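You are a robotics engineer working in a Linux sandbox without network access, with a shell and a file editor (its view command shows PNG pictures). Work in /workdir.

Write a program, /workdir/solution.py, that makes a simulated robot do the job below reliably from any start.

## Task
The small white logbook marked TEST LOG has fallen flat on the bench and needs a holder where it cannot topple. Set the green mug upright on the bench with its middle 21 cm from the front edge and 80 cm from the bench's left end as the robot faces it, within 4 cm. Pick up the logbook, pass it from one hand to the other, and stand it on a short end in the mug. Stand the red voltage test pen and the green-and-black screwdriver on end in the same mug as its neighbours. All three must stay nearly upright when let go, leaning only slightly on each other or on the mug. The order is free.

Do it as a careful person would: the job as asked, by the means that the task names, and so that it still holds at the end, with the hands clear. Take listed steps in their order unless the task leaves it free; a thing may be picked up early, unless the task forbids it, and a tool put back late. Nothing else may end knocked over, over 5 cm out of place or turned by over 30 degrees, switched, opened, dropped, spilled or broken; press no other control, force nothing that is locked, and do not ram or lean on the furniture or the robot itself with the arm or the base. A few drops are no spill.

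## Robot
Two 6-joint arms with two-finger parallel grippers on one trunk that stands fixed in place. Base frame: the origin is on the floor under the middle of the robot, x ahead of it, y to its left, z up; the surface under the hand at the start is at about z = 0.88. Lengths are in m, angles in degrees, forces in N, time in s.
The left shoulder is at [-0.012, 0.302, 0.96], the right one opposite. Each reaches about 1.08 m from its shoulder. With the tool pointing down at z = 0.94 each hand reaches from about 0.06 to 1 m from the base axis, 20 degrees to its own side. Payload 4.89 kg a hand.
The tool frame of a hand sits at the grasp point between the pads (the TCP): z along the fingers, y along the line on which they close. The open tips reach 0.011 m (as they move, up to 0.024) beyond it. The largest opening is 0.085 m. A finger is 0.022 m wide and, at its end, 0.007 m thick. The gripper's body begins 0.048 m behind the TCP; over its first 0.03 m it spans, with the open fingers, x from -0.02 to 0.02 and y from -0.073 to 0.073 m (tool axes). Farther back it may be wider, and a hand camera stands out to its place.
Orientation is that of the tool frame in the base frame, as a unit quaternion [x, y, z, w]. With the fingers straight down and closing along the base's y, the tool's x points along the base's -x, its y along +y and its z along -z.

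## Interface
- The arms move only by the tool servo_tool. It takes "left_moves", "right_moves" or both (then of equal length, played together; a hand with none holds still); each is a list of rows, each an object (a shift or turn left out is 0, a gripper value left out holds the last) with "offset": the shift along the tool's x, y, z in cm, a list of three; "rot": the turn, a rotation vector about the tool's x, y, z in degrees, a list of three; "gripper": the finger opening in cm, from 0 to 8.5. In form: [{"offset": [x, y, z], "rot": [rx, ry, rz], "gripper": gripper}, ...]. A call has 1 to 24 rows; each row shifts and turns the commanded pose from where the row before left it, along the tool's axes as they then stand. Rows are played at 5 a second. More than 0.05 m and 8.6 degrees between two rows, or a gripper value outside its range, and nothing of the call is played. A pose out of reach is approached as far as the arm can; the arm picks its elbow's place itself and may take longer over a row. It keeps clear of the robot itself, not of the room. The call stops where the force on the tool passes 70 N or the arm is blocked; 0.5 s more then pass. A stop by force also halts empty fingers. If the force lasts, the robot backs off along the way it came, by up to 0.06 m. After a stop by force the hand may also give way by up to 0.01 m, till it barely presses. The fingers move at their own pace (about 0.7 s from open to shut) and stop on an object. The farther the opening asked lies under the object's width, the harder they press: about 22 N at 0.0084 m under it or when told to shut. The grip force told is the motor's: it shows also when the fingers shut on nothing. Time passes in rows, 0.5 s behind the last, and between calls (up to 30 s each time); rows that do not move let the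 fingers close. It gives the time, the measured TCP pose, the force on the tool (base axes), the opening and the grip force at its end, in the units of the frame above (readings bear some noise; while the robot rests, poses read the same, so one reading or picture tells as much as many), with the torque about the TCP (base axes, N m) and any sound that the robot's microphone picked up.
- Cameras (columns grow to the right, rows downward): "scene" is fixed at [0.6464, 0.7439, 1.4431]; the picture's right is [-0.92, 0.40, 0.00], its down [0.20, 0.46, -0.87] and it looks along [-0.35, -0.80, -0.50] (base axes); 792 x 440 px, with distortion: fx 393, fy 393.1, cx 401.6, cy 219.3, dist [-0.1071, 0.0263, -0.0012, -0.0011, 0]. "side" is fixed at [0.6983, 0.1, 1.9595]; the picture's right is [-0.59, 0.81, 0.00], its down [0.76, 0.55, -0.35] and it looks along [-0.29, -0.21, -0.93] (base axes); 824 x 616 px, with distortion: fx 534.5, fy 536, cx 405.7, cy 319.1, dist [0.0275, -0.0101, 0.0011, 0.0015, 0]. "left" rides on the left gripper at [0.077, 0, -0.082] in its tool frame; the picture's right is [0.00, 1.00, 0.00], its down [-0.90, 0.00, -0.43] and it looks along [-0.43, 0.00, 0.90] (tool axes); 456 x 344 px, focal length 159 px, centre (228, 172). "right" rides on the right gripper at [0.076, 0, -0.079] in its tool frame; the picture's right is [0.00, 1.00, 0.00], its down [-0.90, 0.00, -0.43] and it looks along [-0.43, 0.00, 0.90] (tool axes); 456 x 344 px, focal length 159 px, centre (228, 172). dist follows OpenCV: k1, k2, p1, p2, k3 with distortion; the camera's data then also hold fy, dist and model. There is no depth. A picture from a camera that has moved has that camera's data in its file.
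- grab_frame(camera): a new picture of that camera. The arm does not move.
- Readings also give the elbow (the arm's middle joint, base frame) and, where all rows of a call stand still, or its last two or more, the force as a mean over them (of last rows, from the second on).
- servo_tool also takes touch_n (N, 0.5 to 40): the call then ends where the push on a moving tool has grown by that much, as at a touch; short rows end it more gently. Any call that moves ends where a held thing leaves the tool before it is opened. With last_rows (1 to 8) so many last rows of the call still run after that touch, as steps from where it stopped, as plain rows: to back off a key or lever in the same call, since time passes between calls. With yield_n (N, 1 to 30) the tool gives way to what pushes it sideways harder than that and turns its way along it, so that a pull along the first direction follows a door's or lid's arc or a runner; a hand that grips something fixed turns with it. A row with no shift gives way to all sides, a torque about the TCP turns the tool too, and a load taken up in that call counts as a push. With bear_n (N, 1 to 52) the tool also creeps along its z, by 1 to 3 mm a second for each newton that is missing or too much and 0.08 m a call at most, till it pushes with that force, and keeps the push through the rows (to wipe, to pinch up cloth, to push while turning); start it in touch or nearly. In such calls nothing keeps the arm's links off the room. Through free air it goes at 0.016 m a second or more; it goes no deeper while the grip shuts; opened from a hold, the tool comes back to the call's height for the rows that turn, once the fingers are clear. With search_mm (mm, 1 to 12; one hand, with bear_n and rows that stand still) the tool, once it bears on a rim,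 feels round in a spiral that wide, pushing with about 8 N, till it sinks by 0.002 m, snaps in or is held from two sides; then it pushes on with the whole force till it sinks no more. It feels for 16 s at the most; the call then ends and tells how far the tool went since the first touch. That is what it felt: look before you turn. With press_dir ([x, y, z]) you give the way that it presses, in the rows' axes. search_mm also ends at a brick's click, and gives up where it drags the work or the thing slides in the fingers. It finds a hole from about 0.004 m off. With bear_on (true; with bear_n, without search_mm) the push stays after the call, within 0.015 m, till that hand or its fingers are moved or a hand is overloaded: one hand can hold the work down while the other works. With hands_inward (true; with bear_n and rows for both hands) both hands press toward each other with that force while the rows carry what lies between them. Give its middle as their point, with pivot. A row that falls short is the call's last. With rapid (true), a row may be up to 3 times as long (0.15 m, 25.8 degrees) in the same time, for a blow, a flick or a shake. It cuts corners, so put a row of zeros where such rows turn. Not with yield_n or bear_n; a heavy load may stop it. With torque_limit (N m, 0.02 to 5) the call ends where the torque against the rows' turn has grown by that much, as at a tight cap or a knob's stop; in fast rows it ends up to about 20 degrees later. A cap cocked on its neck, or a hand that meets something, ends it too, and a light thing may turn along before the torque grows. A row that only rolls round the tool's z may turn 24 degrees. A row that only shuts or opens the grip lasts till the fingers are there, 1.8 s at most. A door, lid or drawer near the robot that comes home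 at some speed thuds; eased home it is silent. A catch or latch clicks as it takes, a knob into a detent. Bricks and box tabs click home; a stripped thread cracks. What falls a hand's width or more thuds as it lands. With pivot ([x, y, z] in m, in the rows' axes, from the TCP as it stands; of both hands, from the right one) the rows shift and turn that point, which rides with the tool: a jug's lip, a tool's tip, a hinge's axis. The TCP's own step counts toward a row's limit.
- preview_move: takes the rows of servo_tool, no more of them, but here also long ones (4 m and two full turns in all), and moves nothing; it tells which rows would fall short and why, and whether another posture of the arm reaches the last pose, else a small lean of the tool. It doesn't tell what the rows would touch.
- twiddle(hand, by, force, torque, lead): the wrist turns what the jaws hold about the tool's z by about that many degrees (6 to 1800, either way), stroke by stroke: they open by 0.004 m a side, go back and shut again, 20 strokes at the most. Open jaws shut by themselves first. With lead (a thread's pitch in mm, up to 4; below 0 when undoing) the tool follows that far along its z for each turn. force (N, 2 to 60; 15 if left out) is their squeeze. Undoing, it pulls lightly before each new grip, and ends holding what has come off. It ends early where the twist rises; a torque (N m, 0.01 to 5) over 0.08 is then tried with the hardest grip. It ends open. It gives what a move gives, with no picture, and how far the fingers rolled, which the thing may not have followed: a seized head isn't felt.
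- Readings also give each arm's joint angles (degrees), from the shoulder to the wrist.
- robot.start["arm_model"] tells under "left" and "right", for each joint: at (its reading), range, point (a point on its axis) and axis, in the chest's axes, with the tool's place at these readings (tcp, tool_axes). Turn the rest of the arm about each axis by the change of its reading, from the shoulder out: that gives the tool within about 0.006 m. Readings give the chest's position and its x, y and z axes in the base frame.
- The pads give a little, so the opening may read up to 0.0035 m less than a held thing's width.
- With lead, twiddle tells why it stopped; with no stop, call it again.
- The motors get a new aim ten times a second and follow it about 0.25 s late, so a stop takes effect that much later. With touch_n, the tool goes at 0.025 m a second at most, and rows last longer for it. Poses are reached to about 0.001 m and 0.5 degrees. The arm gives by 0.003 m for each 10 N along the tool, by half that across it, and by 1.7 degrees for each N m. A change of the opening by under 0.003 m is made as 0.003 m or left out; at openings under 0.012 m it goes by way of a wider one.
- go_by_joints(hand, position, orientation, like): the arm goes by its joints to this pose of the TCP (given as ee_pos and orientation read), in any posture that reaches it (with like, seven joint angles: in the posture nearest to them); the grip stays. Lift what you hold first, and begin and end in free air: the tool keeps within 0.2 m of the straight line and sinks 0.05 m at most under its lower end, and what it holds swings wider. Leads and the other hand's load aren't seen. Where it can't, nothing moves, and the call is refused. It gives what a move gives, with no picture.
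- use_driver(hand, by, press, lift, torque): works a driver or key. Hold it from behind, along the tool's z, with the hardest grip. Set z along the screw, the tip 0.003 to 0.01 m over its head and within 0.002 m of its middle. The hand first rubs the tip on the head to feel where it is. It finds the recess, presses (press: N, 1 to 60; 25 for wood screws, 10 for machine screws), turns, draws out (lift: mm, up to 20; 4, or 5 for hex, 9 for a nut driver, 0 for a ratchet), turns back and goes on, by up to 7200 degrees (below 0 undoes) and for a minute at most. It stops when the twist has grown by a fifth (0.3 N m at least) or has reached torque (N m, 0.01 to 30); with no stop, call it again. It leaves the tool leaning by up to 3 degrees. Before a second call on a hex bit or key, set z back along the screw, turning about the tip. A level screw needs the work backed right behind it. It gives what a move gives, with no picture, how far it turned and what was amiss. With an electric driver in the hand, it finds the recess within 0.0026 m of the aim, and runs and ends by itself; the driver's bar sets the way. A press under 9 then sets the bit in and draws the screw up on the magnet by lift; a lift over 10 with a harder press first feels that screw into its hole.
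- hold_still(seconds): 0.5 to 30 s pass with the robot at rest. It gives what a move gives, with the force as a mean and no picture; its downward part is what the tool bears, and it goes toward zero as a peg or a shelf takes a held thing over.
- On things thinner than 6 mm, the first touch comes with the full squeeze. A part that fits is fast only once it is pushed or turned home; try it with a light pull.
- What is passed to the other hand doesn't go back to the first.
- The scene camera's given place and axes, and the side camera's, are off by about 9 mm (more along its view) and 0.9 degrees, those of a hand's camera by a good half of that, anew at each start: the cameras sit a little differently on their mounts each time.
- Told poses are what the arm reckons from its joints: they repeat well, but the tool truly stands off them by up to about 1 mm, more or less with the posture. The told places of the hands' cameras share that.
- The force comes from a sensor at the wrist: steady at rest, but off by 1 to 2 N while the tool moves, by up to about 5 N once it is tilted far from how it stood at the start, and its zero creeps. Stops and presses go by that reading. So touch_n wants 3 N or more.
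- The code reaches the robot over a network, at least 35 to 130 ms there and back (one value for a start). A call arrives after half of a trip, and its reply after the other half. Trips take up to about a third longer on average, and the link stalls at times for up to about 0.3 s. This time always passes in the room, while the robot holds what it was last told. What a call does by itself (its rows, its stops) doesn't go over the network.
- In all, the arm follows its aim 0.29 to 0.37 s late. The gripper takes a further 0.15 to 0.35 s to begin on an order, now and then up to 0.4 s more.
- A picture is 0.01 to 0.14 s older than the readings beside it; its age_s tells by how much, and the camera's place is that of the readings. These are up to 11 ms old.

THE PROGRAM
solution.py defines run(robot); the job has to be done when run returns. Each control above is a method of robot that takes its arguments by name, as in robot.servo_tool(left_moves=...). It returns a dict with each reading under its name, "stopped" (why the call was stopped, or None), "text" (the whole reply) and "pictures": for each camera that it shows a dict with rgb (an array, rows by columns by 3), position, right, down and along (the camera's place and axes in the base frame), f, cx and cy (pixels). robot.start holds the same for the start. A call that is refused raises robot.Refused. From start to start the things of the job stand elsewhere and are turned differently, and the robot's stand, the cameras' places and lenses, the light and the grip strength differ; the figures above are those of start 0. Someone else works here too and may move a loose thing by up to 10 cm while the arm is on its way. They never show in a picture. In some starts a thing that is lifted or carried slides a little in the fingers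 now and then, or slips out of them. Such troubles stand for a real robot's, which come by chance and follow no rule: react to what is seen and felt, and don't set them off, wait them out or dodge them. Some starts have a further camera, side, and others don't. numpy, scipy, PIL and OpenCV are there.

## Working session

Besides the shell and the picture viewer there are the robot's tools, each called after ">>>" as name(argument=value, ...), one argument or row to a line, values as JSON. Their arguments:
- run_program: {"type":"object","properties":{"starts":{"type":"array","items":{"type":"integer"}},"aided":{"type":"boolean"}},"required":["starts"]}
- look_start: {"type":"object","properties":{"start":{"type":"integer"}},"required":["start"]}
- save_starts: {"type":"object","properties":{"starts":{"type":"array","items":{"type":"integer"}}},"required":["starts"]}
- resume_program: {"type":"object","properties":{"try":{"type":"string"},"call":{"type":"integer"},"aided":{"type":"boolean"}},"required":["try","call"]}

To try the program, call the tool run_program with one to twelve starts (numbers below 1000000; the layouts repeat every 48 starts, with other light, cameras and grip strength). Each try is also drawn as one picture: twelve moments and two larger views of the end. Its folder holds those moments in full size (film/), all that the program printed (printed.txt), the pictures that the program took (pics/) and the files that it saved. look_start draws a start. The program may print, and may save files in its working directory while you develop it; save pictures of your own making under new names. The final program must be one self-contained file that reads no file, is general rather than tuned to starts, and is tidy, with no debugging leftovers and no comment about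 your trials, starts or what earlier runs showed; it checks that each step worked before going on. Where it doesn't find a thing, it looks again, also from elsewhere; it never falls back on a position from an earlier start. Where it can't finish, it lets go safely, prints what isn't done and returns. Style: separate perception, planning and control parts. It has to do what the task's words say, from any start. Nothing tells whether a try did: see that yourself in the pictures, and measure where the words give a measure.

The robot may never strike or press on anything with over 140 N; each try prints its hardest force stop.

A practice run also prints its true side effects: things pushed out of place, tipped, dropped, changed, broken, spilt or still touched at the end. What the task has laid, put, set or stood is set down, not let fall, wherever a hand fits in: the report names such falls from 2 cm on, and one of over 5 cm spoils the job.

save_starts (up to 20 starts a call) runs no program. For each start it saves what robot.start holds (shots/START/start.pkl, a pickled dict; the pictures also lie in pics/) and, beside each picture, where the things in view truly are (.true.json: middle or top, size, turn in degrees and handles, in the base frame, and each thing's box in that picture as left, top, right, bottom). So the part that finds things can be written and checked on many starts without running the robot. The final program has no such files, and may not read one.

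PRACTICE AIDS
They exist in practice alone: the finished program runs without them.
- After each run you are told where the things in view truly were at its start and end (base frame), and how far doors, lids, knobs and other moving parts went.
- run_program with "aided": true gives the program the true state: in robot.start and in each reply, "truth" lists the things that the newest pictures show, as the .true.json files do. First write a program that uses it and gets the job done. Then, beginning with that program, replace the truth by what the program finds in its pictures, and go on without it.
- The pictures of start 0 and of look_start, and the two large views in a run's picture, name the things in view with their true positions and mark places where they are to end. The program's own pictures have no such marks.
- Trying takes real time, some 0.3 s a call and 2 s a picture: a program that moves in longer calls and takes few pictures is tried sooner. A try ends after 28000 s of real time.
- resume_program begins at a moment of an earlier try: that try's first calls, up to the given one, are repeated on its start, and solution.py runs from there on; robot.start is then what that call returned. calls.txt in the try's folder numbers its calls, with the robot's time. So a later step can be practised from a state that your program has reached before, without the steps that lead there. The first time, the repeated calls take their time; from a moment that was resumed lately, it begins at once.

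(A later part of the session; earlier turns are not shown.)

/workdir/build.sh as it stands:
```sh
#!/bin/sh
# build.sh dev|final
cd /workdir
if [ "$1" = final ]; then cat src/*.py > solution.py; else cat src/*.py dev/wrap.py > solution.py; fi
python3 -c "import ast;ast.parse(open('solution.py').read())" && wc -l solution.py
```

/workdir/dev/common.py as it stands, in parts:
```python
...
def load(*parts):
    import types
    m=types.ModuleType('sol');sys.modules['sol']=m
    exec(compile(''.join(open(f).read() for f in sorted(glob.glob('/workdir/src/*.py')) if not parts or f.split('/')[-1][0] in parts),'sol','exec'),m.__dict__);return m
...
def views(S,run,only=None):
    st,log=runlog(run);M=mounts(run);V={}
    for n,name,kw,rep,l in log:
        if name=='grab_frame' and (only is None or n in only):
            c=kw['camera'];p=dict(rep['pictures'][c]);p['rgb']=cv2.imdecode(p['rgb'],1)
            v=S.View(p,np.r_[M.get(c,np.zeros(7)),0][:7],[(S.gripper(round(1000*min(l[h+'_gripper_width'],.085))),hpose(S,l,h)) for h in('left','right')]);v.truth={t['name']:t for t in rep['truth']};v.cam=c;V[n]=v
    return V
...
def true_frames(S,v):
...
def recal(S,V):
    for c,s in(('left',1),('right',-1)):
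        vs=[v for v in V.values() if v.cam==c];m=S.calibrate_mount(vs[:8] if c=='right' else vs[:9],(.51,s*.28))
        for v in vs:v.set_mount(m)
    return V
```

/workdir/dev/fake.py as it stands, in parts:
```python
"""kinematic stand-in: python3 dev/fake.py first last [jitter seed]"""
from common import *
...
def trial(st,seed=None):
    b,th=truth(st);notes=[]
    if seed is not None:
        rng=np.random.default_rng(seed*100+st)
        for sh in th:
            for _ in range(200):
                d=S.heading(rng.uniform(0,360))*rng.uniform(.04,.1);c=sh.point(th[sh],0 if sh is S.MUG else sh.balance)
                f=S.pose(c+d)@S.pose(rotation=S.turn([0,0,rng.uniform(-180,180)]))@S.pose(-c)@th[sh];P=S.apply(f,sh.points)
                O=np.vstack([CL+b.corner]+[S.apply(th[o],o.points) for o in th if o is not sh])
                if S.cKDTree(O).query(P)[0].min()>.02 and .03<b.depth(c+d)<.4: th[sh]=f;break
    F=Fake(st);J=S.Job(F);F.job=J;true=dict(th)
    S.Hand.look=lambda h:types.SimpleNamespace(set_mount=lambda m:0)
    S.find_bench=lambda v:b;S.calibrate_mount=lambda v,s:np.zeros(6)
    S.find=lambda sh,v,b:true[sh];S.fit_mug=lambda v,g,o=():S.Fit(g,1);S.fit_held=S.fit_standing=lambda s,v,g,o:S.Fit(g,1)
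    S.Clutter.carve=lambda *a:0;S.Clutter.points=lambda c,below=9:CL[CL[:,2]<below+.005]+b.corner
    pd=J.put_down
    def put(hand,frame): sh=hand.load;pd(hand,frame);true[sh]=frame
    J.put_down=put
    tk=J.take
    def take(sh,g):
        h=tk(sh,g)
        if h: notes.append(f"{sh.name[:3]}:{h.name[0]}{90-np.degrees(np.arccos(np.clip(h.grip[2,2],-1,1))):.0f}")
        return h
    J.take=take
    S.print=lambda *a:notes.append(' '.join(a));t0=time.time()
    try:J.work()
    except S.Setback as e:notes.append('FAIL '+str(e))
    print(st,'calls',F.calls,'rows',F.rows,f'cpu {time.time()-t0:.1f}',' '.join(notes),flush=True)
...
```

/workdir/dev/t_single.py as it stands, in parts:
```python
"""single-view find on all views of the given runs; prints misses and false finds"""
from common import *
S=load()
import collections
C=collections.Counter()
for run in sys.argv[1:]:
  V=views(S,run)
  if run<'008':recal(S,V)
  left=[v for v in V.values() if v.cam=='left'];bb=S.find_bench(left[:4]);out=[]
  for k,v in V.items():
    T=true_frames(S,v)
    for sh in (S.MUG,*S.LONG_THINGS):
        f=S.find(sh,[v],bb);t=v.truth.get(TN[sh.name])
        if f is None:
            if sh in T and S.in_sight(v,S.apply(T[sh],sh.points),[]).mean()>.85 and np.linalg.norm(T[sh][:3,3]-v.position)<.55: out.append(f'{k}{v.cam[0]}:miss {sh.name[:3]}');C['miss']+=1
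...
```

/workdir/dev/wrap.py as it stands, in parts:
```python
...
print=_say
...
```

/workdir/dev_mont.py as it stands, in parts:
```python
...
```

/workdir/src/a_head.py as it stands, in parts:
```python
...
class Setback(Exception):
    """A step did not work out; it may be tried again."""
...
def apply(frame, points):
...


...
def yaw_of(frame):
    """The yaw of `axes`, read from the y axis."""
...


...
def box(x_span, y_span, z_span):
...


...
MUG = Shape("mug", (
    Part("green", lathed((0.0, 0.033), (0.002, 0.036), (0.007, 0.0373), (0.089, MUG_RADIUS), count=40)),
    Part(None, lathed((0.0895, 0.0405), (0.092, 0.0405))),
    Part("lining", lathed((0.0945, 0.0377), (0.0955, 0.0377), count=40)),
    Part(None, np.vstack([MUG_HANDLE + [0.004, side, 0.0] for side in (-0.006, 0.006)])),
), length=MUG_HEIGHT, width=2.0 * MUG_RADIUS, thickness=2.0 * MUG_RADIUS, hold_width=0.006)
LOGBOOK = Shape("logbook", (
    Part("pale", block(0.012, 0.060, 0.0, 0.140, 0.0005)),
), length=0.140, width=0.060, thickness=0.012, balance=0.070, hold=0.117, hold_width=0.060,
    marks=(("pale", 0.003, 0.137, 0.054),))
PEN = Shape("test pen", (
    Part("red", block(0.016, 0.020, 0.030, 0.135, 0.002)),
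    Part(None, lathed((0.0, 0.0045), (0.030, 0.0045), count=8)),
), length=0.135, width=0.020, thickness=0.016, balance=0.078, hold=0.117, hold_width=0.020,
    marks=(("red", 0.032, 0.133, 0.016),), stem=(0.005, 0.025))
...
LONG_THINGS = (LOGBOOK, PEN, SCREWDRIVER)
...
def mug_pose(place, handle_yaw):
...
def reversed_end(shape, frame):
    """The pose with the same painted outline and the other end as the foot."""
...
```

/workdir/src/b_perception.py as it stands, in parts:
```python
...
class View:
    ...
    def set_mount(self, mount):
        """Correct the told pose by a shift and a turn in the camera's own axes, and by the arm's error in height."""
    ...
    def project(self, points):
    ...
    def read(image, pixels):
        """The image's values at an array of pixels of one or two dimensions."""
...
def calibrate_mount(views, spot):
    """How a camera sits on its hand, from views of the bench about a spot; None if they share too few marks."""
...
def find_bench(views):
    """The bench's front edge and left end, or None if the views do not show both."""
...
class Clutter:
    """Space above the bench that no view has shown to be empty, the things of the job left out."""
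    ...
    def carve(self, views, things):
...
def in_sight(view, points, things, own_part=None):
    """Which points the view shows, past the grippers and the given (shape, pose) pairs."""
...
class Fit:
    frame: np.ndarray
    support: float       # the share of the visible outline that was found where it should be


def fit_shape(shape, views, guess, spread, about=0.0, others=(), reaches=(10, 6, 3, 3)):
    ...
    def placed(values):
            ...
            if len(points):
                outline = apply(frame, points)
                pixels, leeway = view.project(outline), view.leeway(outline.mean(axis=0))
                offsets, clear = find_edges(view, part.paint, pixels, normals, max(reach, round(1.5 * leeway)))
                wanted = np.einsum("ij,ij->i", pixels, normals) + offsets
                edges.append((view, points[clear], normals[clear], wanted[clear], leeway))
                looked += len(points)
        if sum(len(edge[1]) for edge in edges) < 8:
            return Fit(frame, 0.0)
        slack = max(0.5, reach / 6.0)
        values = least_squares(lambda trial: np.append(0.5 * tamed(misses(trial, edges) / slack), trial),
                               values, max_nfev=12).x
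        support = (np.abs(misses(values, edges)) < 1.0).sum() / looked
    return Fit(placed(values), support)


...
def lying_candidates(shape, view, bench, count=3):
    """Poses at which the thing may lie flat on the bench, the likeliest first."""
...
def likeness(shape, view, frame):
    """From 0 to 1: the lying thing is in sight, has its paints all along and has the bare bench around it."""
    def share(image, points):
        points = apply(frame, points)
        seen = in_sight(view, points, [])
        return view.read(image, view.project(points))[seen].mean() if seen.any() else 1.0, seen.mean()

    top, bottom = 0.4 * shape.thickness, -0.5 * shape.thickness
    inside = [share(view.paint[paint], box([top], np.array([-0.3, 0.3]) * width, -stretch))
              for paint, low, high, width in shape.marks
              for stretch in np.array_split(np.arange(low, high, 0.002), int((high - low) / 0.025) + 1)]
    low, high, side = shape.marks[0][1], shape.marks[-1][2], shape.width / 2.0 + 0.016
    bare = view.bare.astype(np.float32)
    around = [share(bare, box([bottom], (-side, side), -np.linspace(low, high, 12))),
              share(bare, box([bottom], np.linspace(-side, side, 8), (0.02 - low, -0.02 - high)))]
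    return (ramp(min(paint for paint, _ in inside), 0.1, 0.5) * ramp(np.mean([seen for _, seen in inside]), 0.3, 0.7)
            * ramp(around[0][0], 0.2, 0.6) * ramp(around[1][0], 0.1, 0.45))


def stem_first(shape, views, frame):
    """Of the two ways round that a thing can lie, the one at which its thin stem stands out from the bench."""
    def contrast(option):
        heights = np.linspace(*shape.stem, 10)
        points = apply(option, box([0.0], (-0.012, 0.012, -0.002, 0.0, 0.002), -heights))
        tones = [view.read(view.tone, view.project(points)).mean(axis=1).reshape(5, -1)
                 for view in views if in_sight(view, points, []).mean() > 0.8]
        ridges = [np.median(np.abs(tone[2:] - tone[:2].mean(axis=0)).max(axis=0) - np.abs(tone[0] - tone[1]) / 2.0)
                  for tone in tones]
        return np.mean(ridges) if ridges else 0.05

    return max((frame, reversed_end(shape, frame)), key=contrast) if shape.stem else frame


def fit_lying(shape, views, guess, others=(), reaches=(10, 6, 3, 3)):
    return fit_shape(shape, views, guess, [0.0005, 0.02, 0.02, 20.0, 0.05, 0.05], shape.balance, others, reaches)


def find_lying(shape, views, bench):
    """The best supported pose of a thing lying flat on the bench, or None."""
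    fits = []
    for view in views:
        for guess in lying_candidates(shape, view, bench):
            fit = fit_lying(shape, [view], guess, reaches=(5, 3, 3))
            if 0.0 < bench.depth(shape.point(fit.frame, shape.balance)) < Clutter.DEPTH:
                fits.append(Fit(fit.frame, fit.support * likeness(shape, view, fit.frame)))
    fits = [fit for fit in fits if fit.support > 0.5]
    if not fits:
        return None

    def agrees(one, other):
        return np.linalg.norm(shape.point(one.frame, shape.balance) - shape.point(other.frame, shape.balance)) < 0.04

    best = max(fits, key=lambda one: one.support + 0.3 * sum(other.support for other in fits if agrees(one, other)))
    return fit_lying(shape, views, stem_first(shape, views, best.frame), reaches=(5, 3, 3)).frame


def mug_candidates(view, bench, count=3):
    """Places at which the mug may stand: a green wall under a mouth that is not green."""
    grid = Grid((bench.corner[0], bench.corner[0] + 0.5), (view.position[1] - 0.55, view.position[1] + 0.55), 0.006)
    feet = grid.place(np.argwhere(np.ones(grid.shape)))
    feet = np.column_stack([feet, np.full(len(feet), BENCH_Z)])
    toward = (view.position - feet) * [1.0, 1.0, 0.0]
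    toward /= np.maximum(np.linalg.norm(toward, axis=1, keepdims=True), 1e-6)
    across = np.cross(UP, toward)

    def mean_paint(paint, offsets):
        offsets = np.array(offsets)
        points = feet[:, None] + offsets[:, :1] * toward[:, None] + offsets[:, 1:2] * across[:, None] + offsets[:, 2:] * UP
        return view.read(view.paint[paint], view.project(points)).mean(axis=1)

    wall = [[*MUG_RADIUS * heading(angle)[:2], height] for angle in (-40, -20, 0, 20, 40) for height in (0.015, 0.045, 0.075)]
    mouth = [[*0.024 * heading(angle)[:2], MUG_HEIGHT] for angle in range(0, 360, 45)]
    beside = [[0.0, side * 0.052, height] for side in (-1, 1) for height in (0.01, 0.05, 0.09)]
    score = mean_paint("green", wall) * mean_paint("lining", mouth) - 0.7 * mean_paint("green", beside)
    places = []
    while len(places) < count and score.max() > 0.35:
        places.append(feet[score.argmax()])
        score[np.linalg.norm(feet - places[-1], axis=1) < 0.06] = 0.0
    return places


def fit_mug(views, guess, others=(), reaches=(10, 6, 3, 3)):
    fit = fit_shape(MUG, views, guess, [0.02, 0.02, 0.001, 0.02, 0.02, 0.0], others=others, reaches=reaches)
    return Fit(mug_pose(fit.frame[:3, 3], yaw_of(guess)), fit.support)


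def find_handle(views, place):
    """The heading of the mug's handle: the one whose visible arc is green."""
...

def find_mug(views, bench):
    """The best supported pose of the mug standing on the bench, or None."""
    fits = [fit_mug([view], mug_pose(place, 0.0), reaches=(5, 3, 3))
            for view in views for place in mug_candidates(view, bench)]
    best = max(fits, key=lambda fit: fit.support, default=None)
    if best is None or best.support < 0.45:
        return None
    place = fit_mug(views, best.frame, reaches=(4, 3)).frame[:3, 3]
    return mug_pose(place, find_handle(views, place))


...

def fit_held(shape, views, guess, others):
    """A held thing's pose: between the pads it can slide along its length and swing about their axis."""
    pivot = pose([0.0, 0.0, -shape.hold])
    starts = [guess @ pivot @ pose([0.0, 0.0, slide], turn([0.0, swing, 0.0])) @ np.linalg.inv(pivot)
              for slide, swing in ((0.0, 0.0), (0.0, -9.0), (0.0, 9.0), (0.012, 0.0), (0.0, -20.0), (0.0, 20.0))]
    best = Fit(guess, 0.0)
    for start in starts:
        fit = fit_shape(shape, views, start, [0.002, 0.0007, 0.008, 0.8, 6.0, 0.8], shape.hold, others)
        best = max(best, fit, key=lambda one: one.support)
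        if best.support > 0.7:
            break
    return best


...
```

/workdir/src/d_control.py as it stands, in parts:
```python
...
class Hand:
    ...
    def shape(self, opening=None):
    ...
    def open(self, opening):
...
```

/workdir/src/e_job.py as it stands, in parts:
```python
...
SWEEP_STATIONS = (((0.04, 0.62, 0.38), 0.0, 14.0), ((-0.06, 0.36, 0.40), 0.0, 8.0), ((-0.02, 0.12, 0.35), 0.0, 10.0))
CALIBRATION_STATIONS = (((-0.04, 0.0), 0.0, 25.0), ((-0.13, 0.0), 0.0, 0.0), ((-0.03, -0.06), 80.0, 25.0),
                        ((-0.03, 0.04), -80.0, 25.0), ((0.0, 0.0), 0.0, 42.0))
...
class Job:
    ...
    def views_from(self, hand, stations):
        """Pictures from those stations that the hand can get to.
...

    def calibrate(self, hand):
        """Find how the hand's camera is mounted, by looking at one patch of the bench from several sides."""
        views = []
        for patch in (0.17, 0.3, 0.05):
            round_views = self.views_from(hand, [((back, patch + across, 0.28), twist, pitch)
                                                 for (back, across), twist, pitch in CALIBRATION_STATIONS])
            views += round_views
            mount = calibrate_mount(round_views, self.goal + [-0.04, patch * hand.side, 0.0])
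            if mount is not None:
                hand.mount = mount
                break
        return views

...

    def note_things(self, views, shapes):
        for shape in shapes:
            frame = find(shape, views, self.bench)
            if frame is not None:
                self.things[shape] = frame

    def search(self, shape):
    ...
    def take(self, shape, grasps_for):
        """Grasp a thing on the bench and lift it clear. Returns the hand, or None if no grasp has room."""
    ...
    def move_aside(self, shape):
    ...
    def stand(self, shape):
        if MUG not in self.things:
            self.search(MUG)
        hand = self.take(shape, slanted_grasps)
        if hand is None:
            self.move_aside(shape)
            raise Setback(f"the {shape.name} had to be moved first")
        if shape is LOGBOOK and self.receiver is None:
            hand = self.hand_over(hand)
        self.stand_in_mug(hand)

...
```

View /workdir/v/a.png

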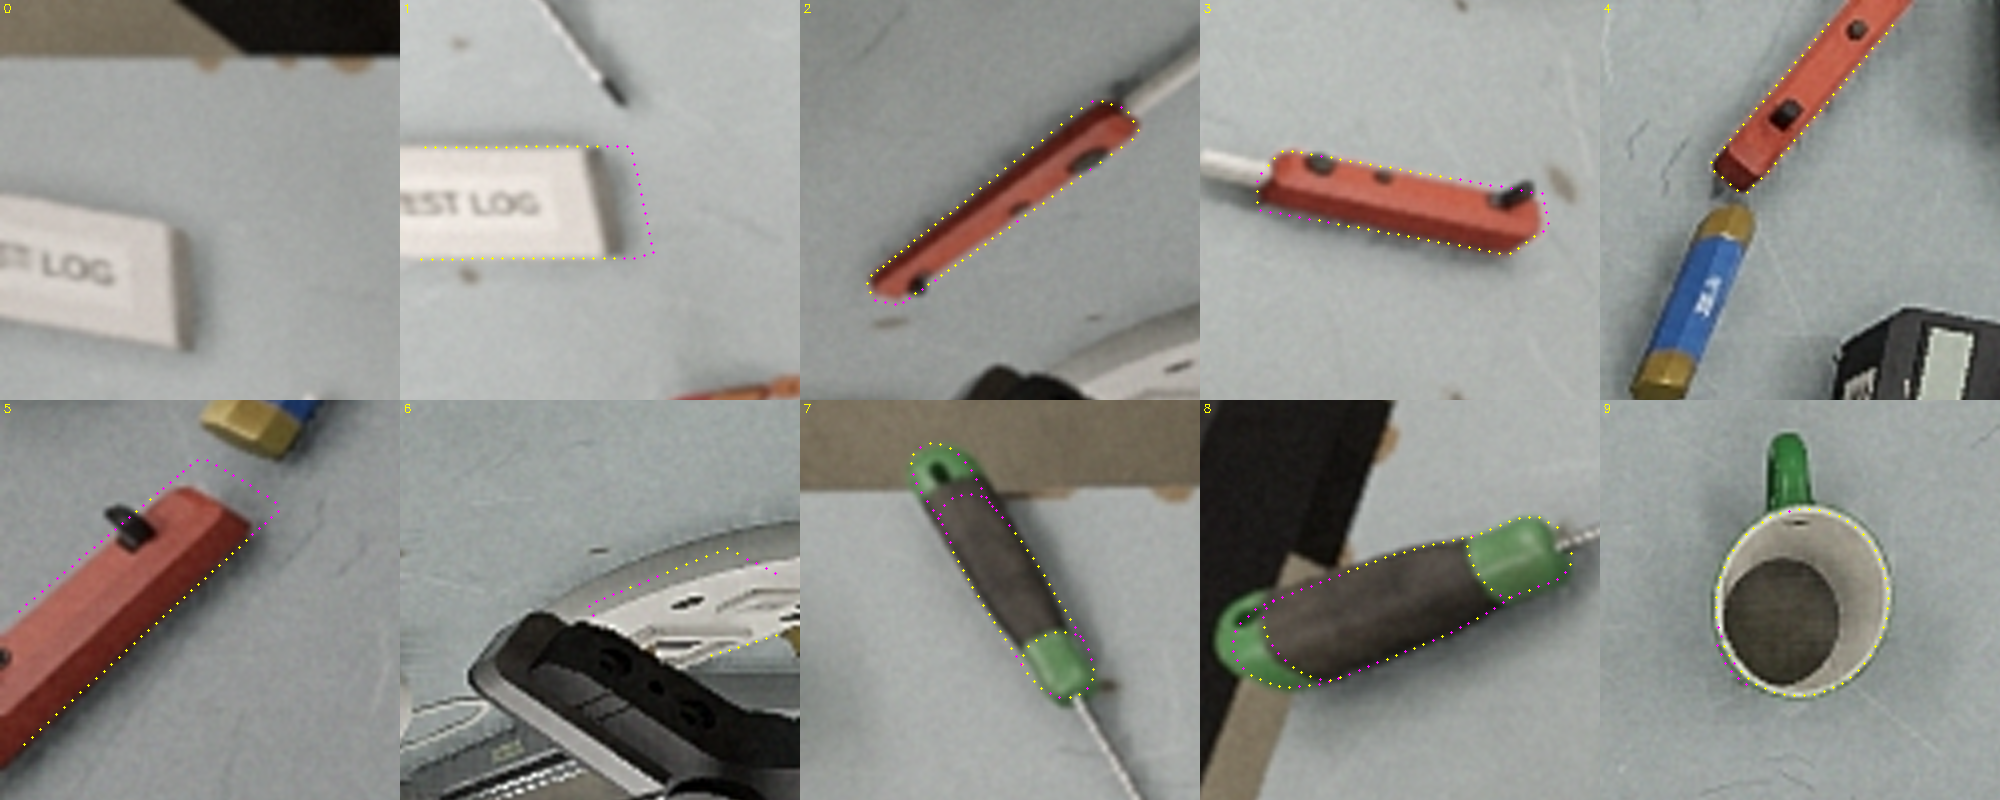

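```bash
cd /workdir && cat > dev/t1.py <<'E'
from common import *
S=load()
R={}
for run in ('007_start0','007_start1'):
  V=recal(S,views(S,run))
  for k,v in V.items():
    for sh,f in true_frames(S,v).items():
        if not sh.stem: continue
        for rev,g in enumerate((f,S.reversed_end(sh,f))):
            ac=np.arange(-.016,.0161,.001);P=S.apply(g,S.box([0.],ac,-np.linspace(*sh.stem,12)))
            if S.in_sight(v,P,[]).mean()<.8: continue
            t=v.read(v.tone,v.project(P)).reshape(len(ac),-1,3)
            lo=t.min(2);side=np.maximum(lo[:4].mean(0),lo[-4:].mean(0));gr=t.mean(2)
            a=np.median(lo[11:22].max(0)-side)
            sm=(t[:4].mean(0)+t[-4:].mean(0))/2
            dev=np.abs(gr[11:22]-sm.mean(1));chroma=np.ptp(t[11:22],axis=2)
            b=np.median((dev-2*chroma).max(0))
            c=np.median(np.ptp(gr[10:23],axis=0)-2*chroma.max(0))
            R.setdefault((sh.name,rev),[]).append((a,b,c))
for k in R:print(k,len(R[k]));print(np.percentile(R[k],[0,5,25,50,75,95,100],axis=0).T)
E
timeout 500 python3 dev/t1.py 2>&1 | grep -v Warn
```

```text
('test pen', 0) 38
[[-0.17  0.09  0.16  0.2   0.28  0.39  0.52]
 [-0.04  0.08  0.11  0.15  0.23  0.31  0.42]
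 [-0.33 -0.06  0.2   0.26  0.3   0.38  0.48]]
('test pen', 1) 49
[[-0.47 -0.32 -0.1  -0.02 -0.01  0.    0.04]
 [-0.07 -0.01  0.01  0.02  0.07  0.13  0.34]
 [-0.49 -0.31 -0.03 -0.    0.01  0.05  0.19]]
('screwdriver', 0) 46
[[-0.18 -0.11 -0.02 -0.    0.06  0.23  0.28]
 [-0.03  0.02  0.1   0.13  0.17  0.25  0.27]
 [-0.18 -0.07  0.02  0.13  0.19  0.25  0.27]]
('screwdriver', 1) 28
[[-0.02 -0.01 -0.    0.01  0.02  0.03  0.04]
 [-0.34 -0.3  -0.    0.02  0.03  0.05  0.06]
 [-0.35 -0.33 -0.04  0.    0.01  0.05  0.07]]
```

```bash
cd /workdir && python3 - <<'E'
p='src/b_perception.py';s=open(p).read()
a=s.index('def stem_first');b=s.index('def fit_lying')
s=s[:a]+'''def stem_evidence(shape, view, frame):
    """Above zero if the view shows the thing's stem where the pose has it, below zero if it shows none there."""
    points = apply(frame, box([0.0], np.arange(-0.016, 0.0165, 0.001), -np.linspace(*shape.stem, 12)))
    if in_sight(view, points, []).mean() < 0.8:
        return 0.0
    tone = view.read(view.tone, view.project(points)).reshape(-1, 12, 3)
    middle, sides = tone[11:-11], np.stack([tone[:4].mean(axis=0), tone[-4:].mean(axis=0)])
    if shape is PEN:
        whiter = middle.min(axis=2).max(axis=0) - sides.min(axis=2).max(axis=0)
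        return np.clip(np.median(whiter) - 0.06, -0.1, 0.1)
    different = np.linalg.norm(middle - sides.mean(axis=0), axis=2).max(axis=0)
    return np.clip(np.median(different) - 0.16, -0.1, 0.1)


def right_way_round(shape, views, frame):
    """The pose, or its reverse if the stem shows at the other end."""
    reverse = reversed_end(shape, frame)
    if shape.stem and sum(stem_evidence(shape, view, reverse) - stem_evidence(shape, view, frame) for view in views) > 0.02:
        return reverse
    return frame


'''+s[b:]
s=s.replace('stem_first(shape, views, best.frame)','right_way_round(shape, views, best.frame)')
s=s.replace('int((high - low) / 0.025) + 1)]','round((high - low) / 0.012))]').replace('for paint, _ in inside), 0.1, 0.5)','for paint, _ in inside), 0.1, 0.45)')
s=s.replace('''def find_lying(shape, views, bench):
    """The best supported pose of a thing lying flat on the bench, or None."""
    fits = []
    for view in views:
        for guess in lying_candidates(shape, view, bench):
            fit = fit_lying(shape, [view], guess, reaches=(5, 3, 3))
''','''def find_lying(shape, views, bench, guesses=()):
    """The best supported pose of a thing lying flat on the bench, or None."""
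    fits = []
    for view in views:
        for guess in [*guesses, *lying_candidates(shape, view, bench)]:
            fit = fit_lying(shape, [view], guess, reaches=(8, 4, 3))
''')
s=s.replace('''    score = mean_paint("green", wall) * mean_paint("lining", mouth) - 0.7 * mean_paint("green", beside)
''','''    score = mean_paint("green", wall) * (0.5 + 0.5 * mean_paint("lining", mouth)) - 0.7 * mean_paint("green", beside)
''')
open(p,'w').write(s)
E
timeout 550 python3 dev/t_single.py 007_start0 007_start1 2>&1 | grep -v Warn; cat dev/t_find.py
```

```text
007_start0 40r:miss scr; 43r:miss scr; 72r:miss mug
007_start1 25r:miss mug; 33r:FALSE tes 15 at [0.77 0.24]; 78r:miss mug; 78r:FALSE log 999 at [0.78 0.58]; 117r:miss scr; 129l:miss mug; 130r:miss scr; 133l:miss mug; 136l:miss scr; 154l:miss mug
Counter({'ok': 157, 'miss': 11, 'false': 2})
from common import *
S=load('a','b');ims=[];bims=[]
for st in(1,5,7):
    log=pickle.load(open(f'runs/005_start{st}/log.pkl','rb'));V={};T={}
    for c,r,l in log:
        for t in r['truth']:T[t['name']]=t
    t0=time.time()
    for h,s in(('left',1),('right',-1)):
        V[h]=[S.View(r['pictures'][h],np.zeros(6)) for c,r,l in log if c==h]
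        m=S.calibrate_mount(V[h][3:8],(.54,s*.18));print(st,h,m[:3]*1e3,m[3:])
        for v in V[h]:v.set_mount(m)
    sv=V['left'][:3]+V['right'][:3];print('t',time.time()-t0)
    b=S.find_bench(sv);print(b,np.array(T['repair bench top']['top'])+[-.38,.9,0],time.time()-t0)
    f=S.find_mug(sv,b);print('mug',err(S,S.MUG,f,T['mug']),time.time()-t0);things={S.MUG:f}
    for sh in S.LONG_THINGS:
        f=S.find_lying(sh,sv,b);print(sh.name,err(S,sh,f,T[TN[sh.name]]),time.time()-t0);things[sh]=f
    C=S.Clutter(b)
    for v in V['left'][:8]+V['right'][:8]:C.carve(v,{k:f for k,f in things.items() if f is not None})
    H=(C.solid()*np.arange(1,14)[:,None,None]).max(0);bims.append(cv2.resize(cv2.applyColorMap((H*19).astype('u1'),cv2.COLORMAP_JET),None,fx=3,fy=3,interpolation=0))
    for sh,v in((S.MUG,V['right'][2]),(S.MUG,V['right'][4]),(S.SCREWDRIVER,V['right'][4]),(S.LOGBOOK,V['left'][3]),(S.PEN,V['left'][3])): ims.append(overlay(S,v,[(sh,things[sh])],4,340))
mont(ims,'v/a.png',5);mont(bims,'v/b.png',1)
```

```bash
cd /workdir && python3 - <<'E'
p='src/b_perception.py';s=open(p).read()
a=s.index('def find_mug');b=s.index('def fit_held')
s=s[:a]+'''def find_mug(views, bench, guesses=()):
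    """The best supported pose of the mug standing on the bench, or None."""
    fits = [fit_mug([view], guess, reaches=(8, 4, 3))
            for view in views for guess in [*guesses, *mug_candidates(view, bench)]]
    best = max((fit for fit in fits if fit.seen > 30), key=lambda fit: fit.support, default=None)
    if best is None or best.support < 0.5:
        return None
    place = fit_mug(views, best.frame, reaches=(4, 3)).frame[:3, 3]
    unmoved = [guess for guess in guesses if np.linalg.norm(guess[:3, 3] - place) < 0.012]
    return mug_pose(place, yaw_of(unmoved[0]) if unmoved else find_handle(views, place))


def find(shape, views, bench, guesses=()):
    """Where a thing is on the bench, or None. The guesses are tried besides what the pictures suggest."""
    return find_mug(views, bench, guesses) if shape is MUG else find_lying(shape, views, bench, guesses)


'''+s[b:]
s=s.replace('''    """Places at which the mug may stand''','''    """Poses at which the mug may stand''').replace('''        score[np.linalg.norm(feet - places[-1], axis=1) < 0.06] = 0.0
    return places
''','''        score[np.linalg.norm(feet - places[-1], axis=1) < 0.06] = 0.0
    return [mug_pose(place, 0.0) for place in places]
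''')
s=s.replace('''    support: float       # the share of the visible outline that was found where it should be
''','''    support: float = 0.0     # the share of the visible outline that was found where it should be
    seen: int = 0            # how many points of the outline were visible
''')
s=s.replace("return Fit(frame, 0.0)","return Fit(frame)").replace("return Fit(placed(values), support)","return Fit(placed(values), support, looked)").replace("yaw_of(guess)), fit.support)","yaw_of(guess)), fit.support, fit.seen)").replace("Fit(guess, 0.0)","Fit(guess)")
open(p,'w').write(s)

p='src/e_job.py';s=open(p).read()
a=s.index('    def calibrate(');b=s.index('    def note_things')
s=s[:a]+'''    def calibrate(self, hand, views):
        """Find how the hand's camera is mounted, with further views of one patch of the bench from several sides."""
        views = list(views)
        for patch in (0.17, 0.3, 0.05):
            views += self.views_from(hand, [((back, patch + across, 0.28), twist, pitch)
                                            for (back, across), twist, pitch in CALIBRATION_STATIONS])
            mount = calibrate_mount(views, self.goal + [0.0, 0.28 * hand.side, 0.0])
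            if mount is not None:
                hand.mount = mount
                break
        for view in views:
            view.set_mount(hand.mount)
        return views

    def survey(self):
        """Find the bench, the things and the clutter, with each hand's camera calibrated on the way."""
        corner_views, sweep, views = self.find_bench(), [], []
        for hand in self.hands:
            own = (corner_views if hand is self.hands[0] else []) + self.views_from(hand, SWEEP_STATIONS)
            sweep, views = sweep + own, views + self.calibrate(hand, own)
        self.bench = find_bench(sweep) or self.bench
        self.note_things(sweep, (MUG, *LONG_THINGS))
        self.note_things(views, [shape for shape in (MUG, *LONG_THINGS) if shape not in self.things])
        self.clutter = Clutter(self.bench)
        self.clutter.carve(views, self.things)

'''+s[b:]
a=s.index('        frame = find(shape, views, self.bench)\n        if frame is None:\n            fit =');b=s.index('        self.things[shape] = frame\n        return np.linalg.norm(apply')
s=s[:a]+'''        frame = find(shape, views, self.bench, [before])
        if frame is None:
            raise Setback(f"the {shape.name} is no longer where it was")
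        if shape is LOGBOOK and frame[:3, 2] @ before[:3, 2] < 0.0:
            frame = reversed_end(shape, frame)
'''+s[b:]
s=s.replace('''        hand = self.take(shape, slanted_grasps)
        if hand is None:
            self.move_aside(shape)
            raise Setback(f"the {shape.name} had to be moved first")
''','''        hand = self.take(shape, slanted_grasps)
        if hand is None:
            self.move_aside(shape)
            hand = self.take(shape, slanted_grasps)
        if hand is None:
            raise Setback(f"there is no room to grasp the {shape.name}")
''')
open(p,'w').write(s)
p='dev/fake.py';s=open(p).read()
s=s.replace("S.find=lambda sh,v,b:true[sh]","S.find=lambda sh,v,b,g=():true[sh]").replace("lambda v,s:np.zeros(6)","lambda v,s:np.zeros(7)")
open(p,'w').write(s)
E
timeout 300 python3 dev/fake.py 2 10; ./build.sh dev
```

```text
2 calls 99 rows 974 cpu 1.8 mug:r90 log:l45 tes:l32 scr:r45
3 calls 109 rows 1040 cpu 2.4 mug:r90 log:l32 tes:l45 scr:l0 scr:l45
4 calls 109 rows 1024 cpu 2.2 mug:r90 log:l45 tes:l0 tes:l32 scr:r45
5 calls 109 rows 1021 cpu 2.4 mug:r90 log:l45 tes:l0 tes:l32 scr:r45
6 calls 99 rows 935 cpu 1.6 mug:r90 log:l45 tes:l45 scr:r45
7 calls 109 rows 1047 cpu 2.2 mug:r90 log:l0 log:l45 tes:l45 scr:l45
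8 calls 108 rows 1008 cpu 2.2 mug:r90 log:l32 tes:l0 tes:l32 scr:r45
9 calls 100 rows 969 cpu 1.5 mug:r90 log:l45 tes:r45 scr:r45
1629 solution.py
```

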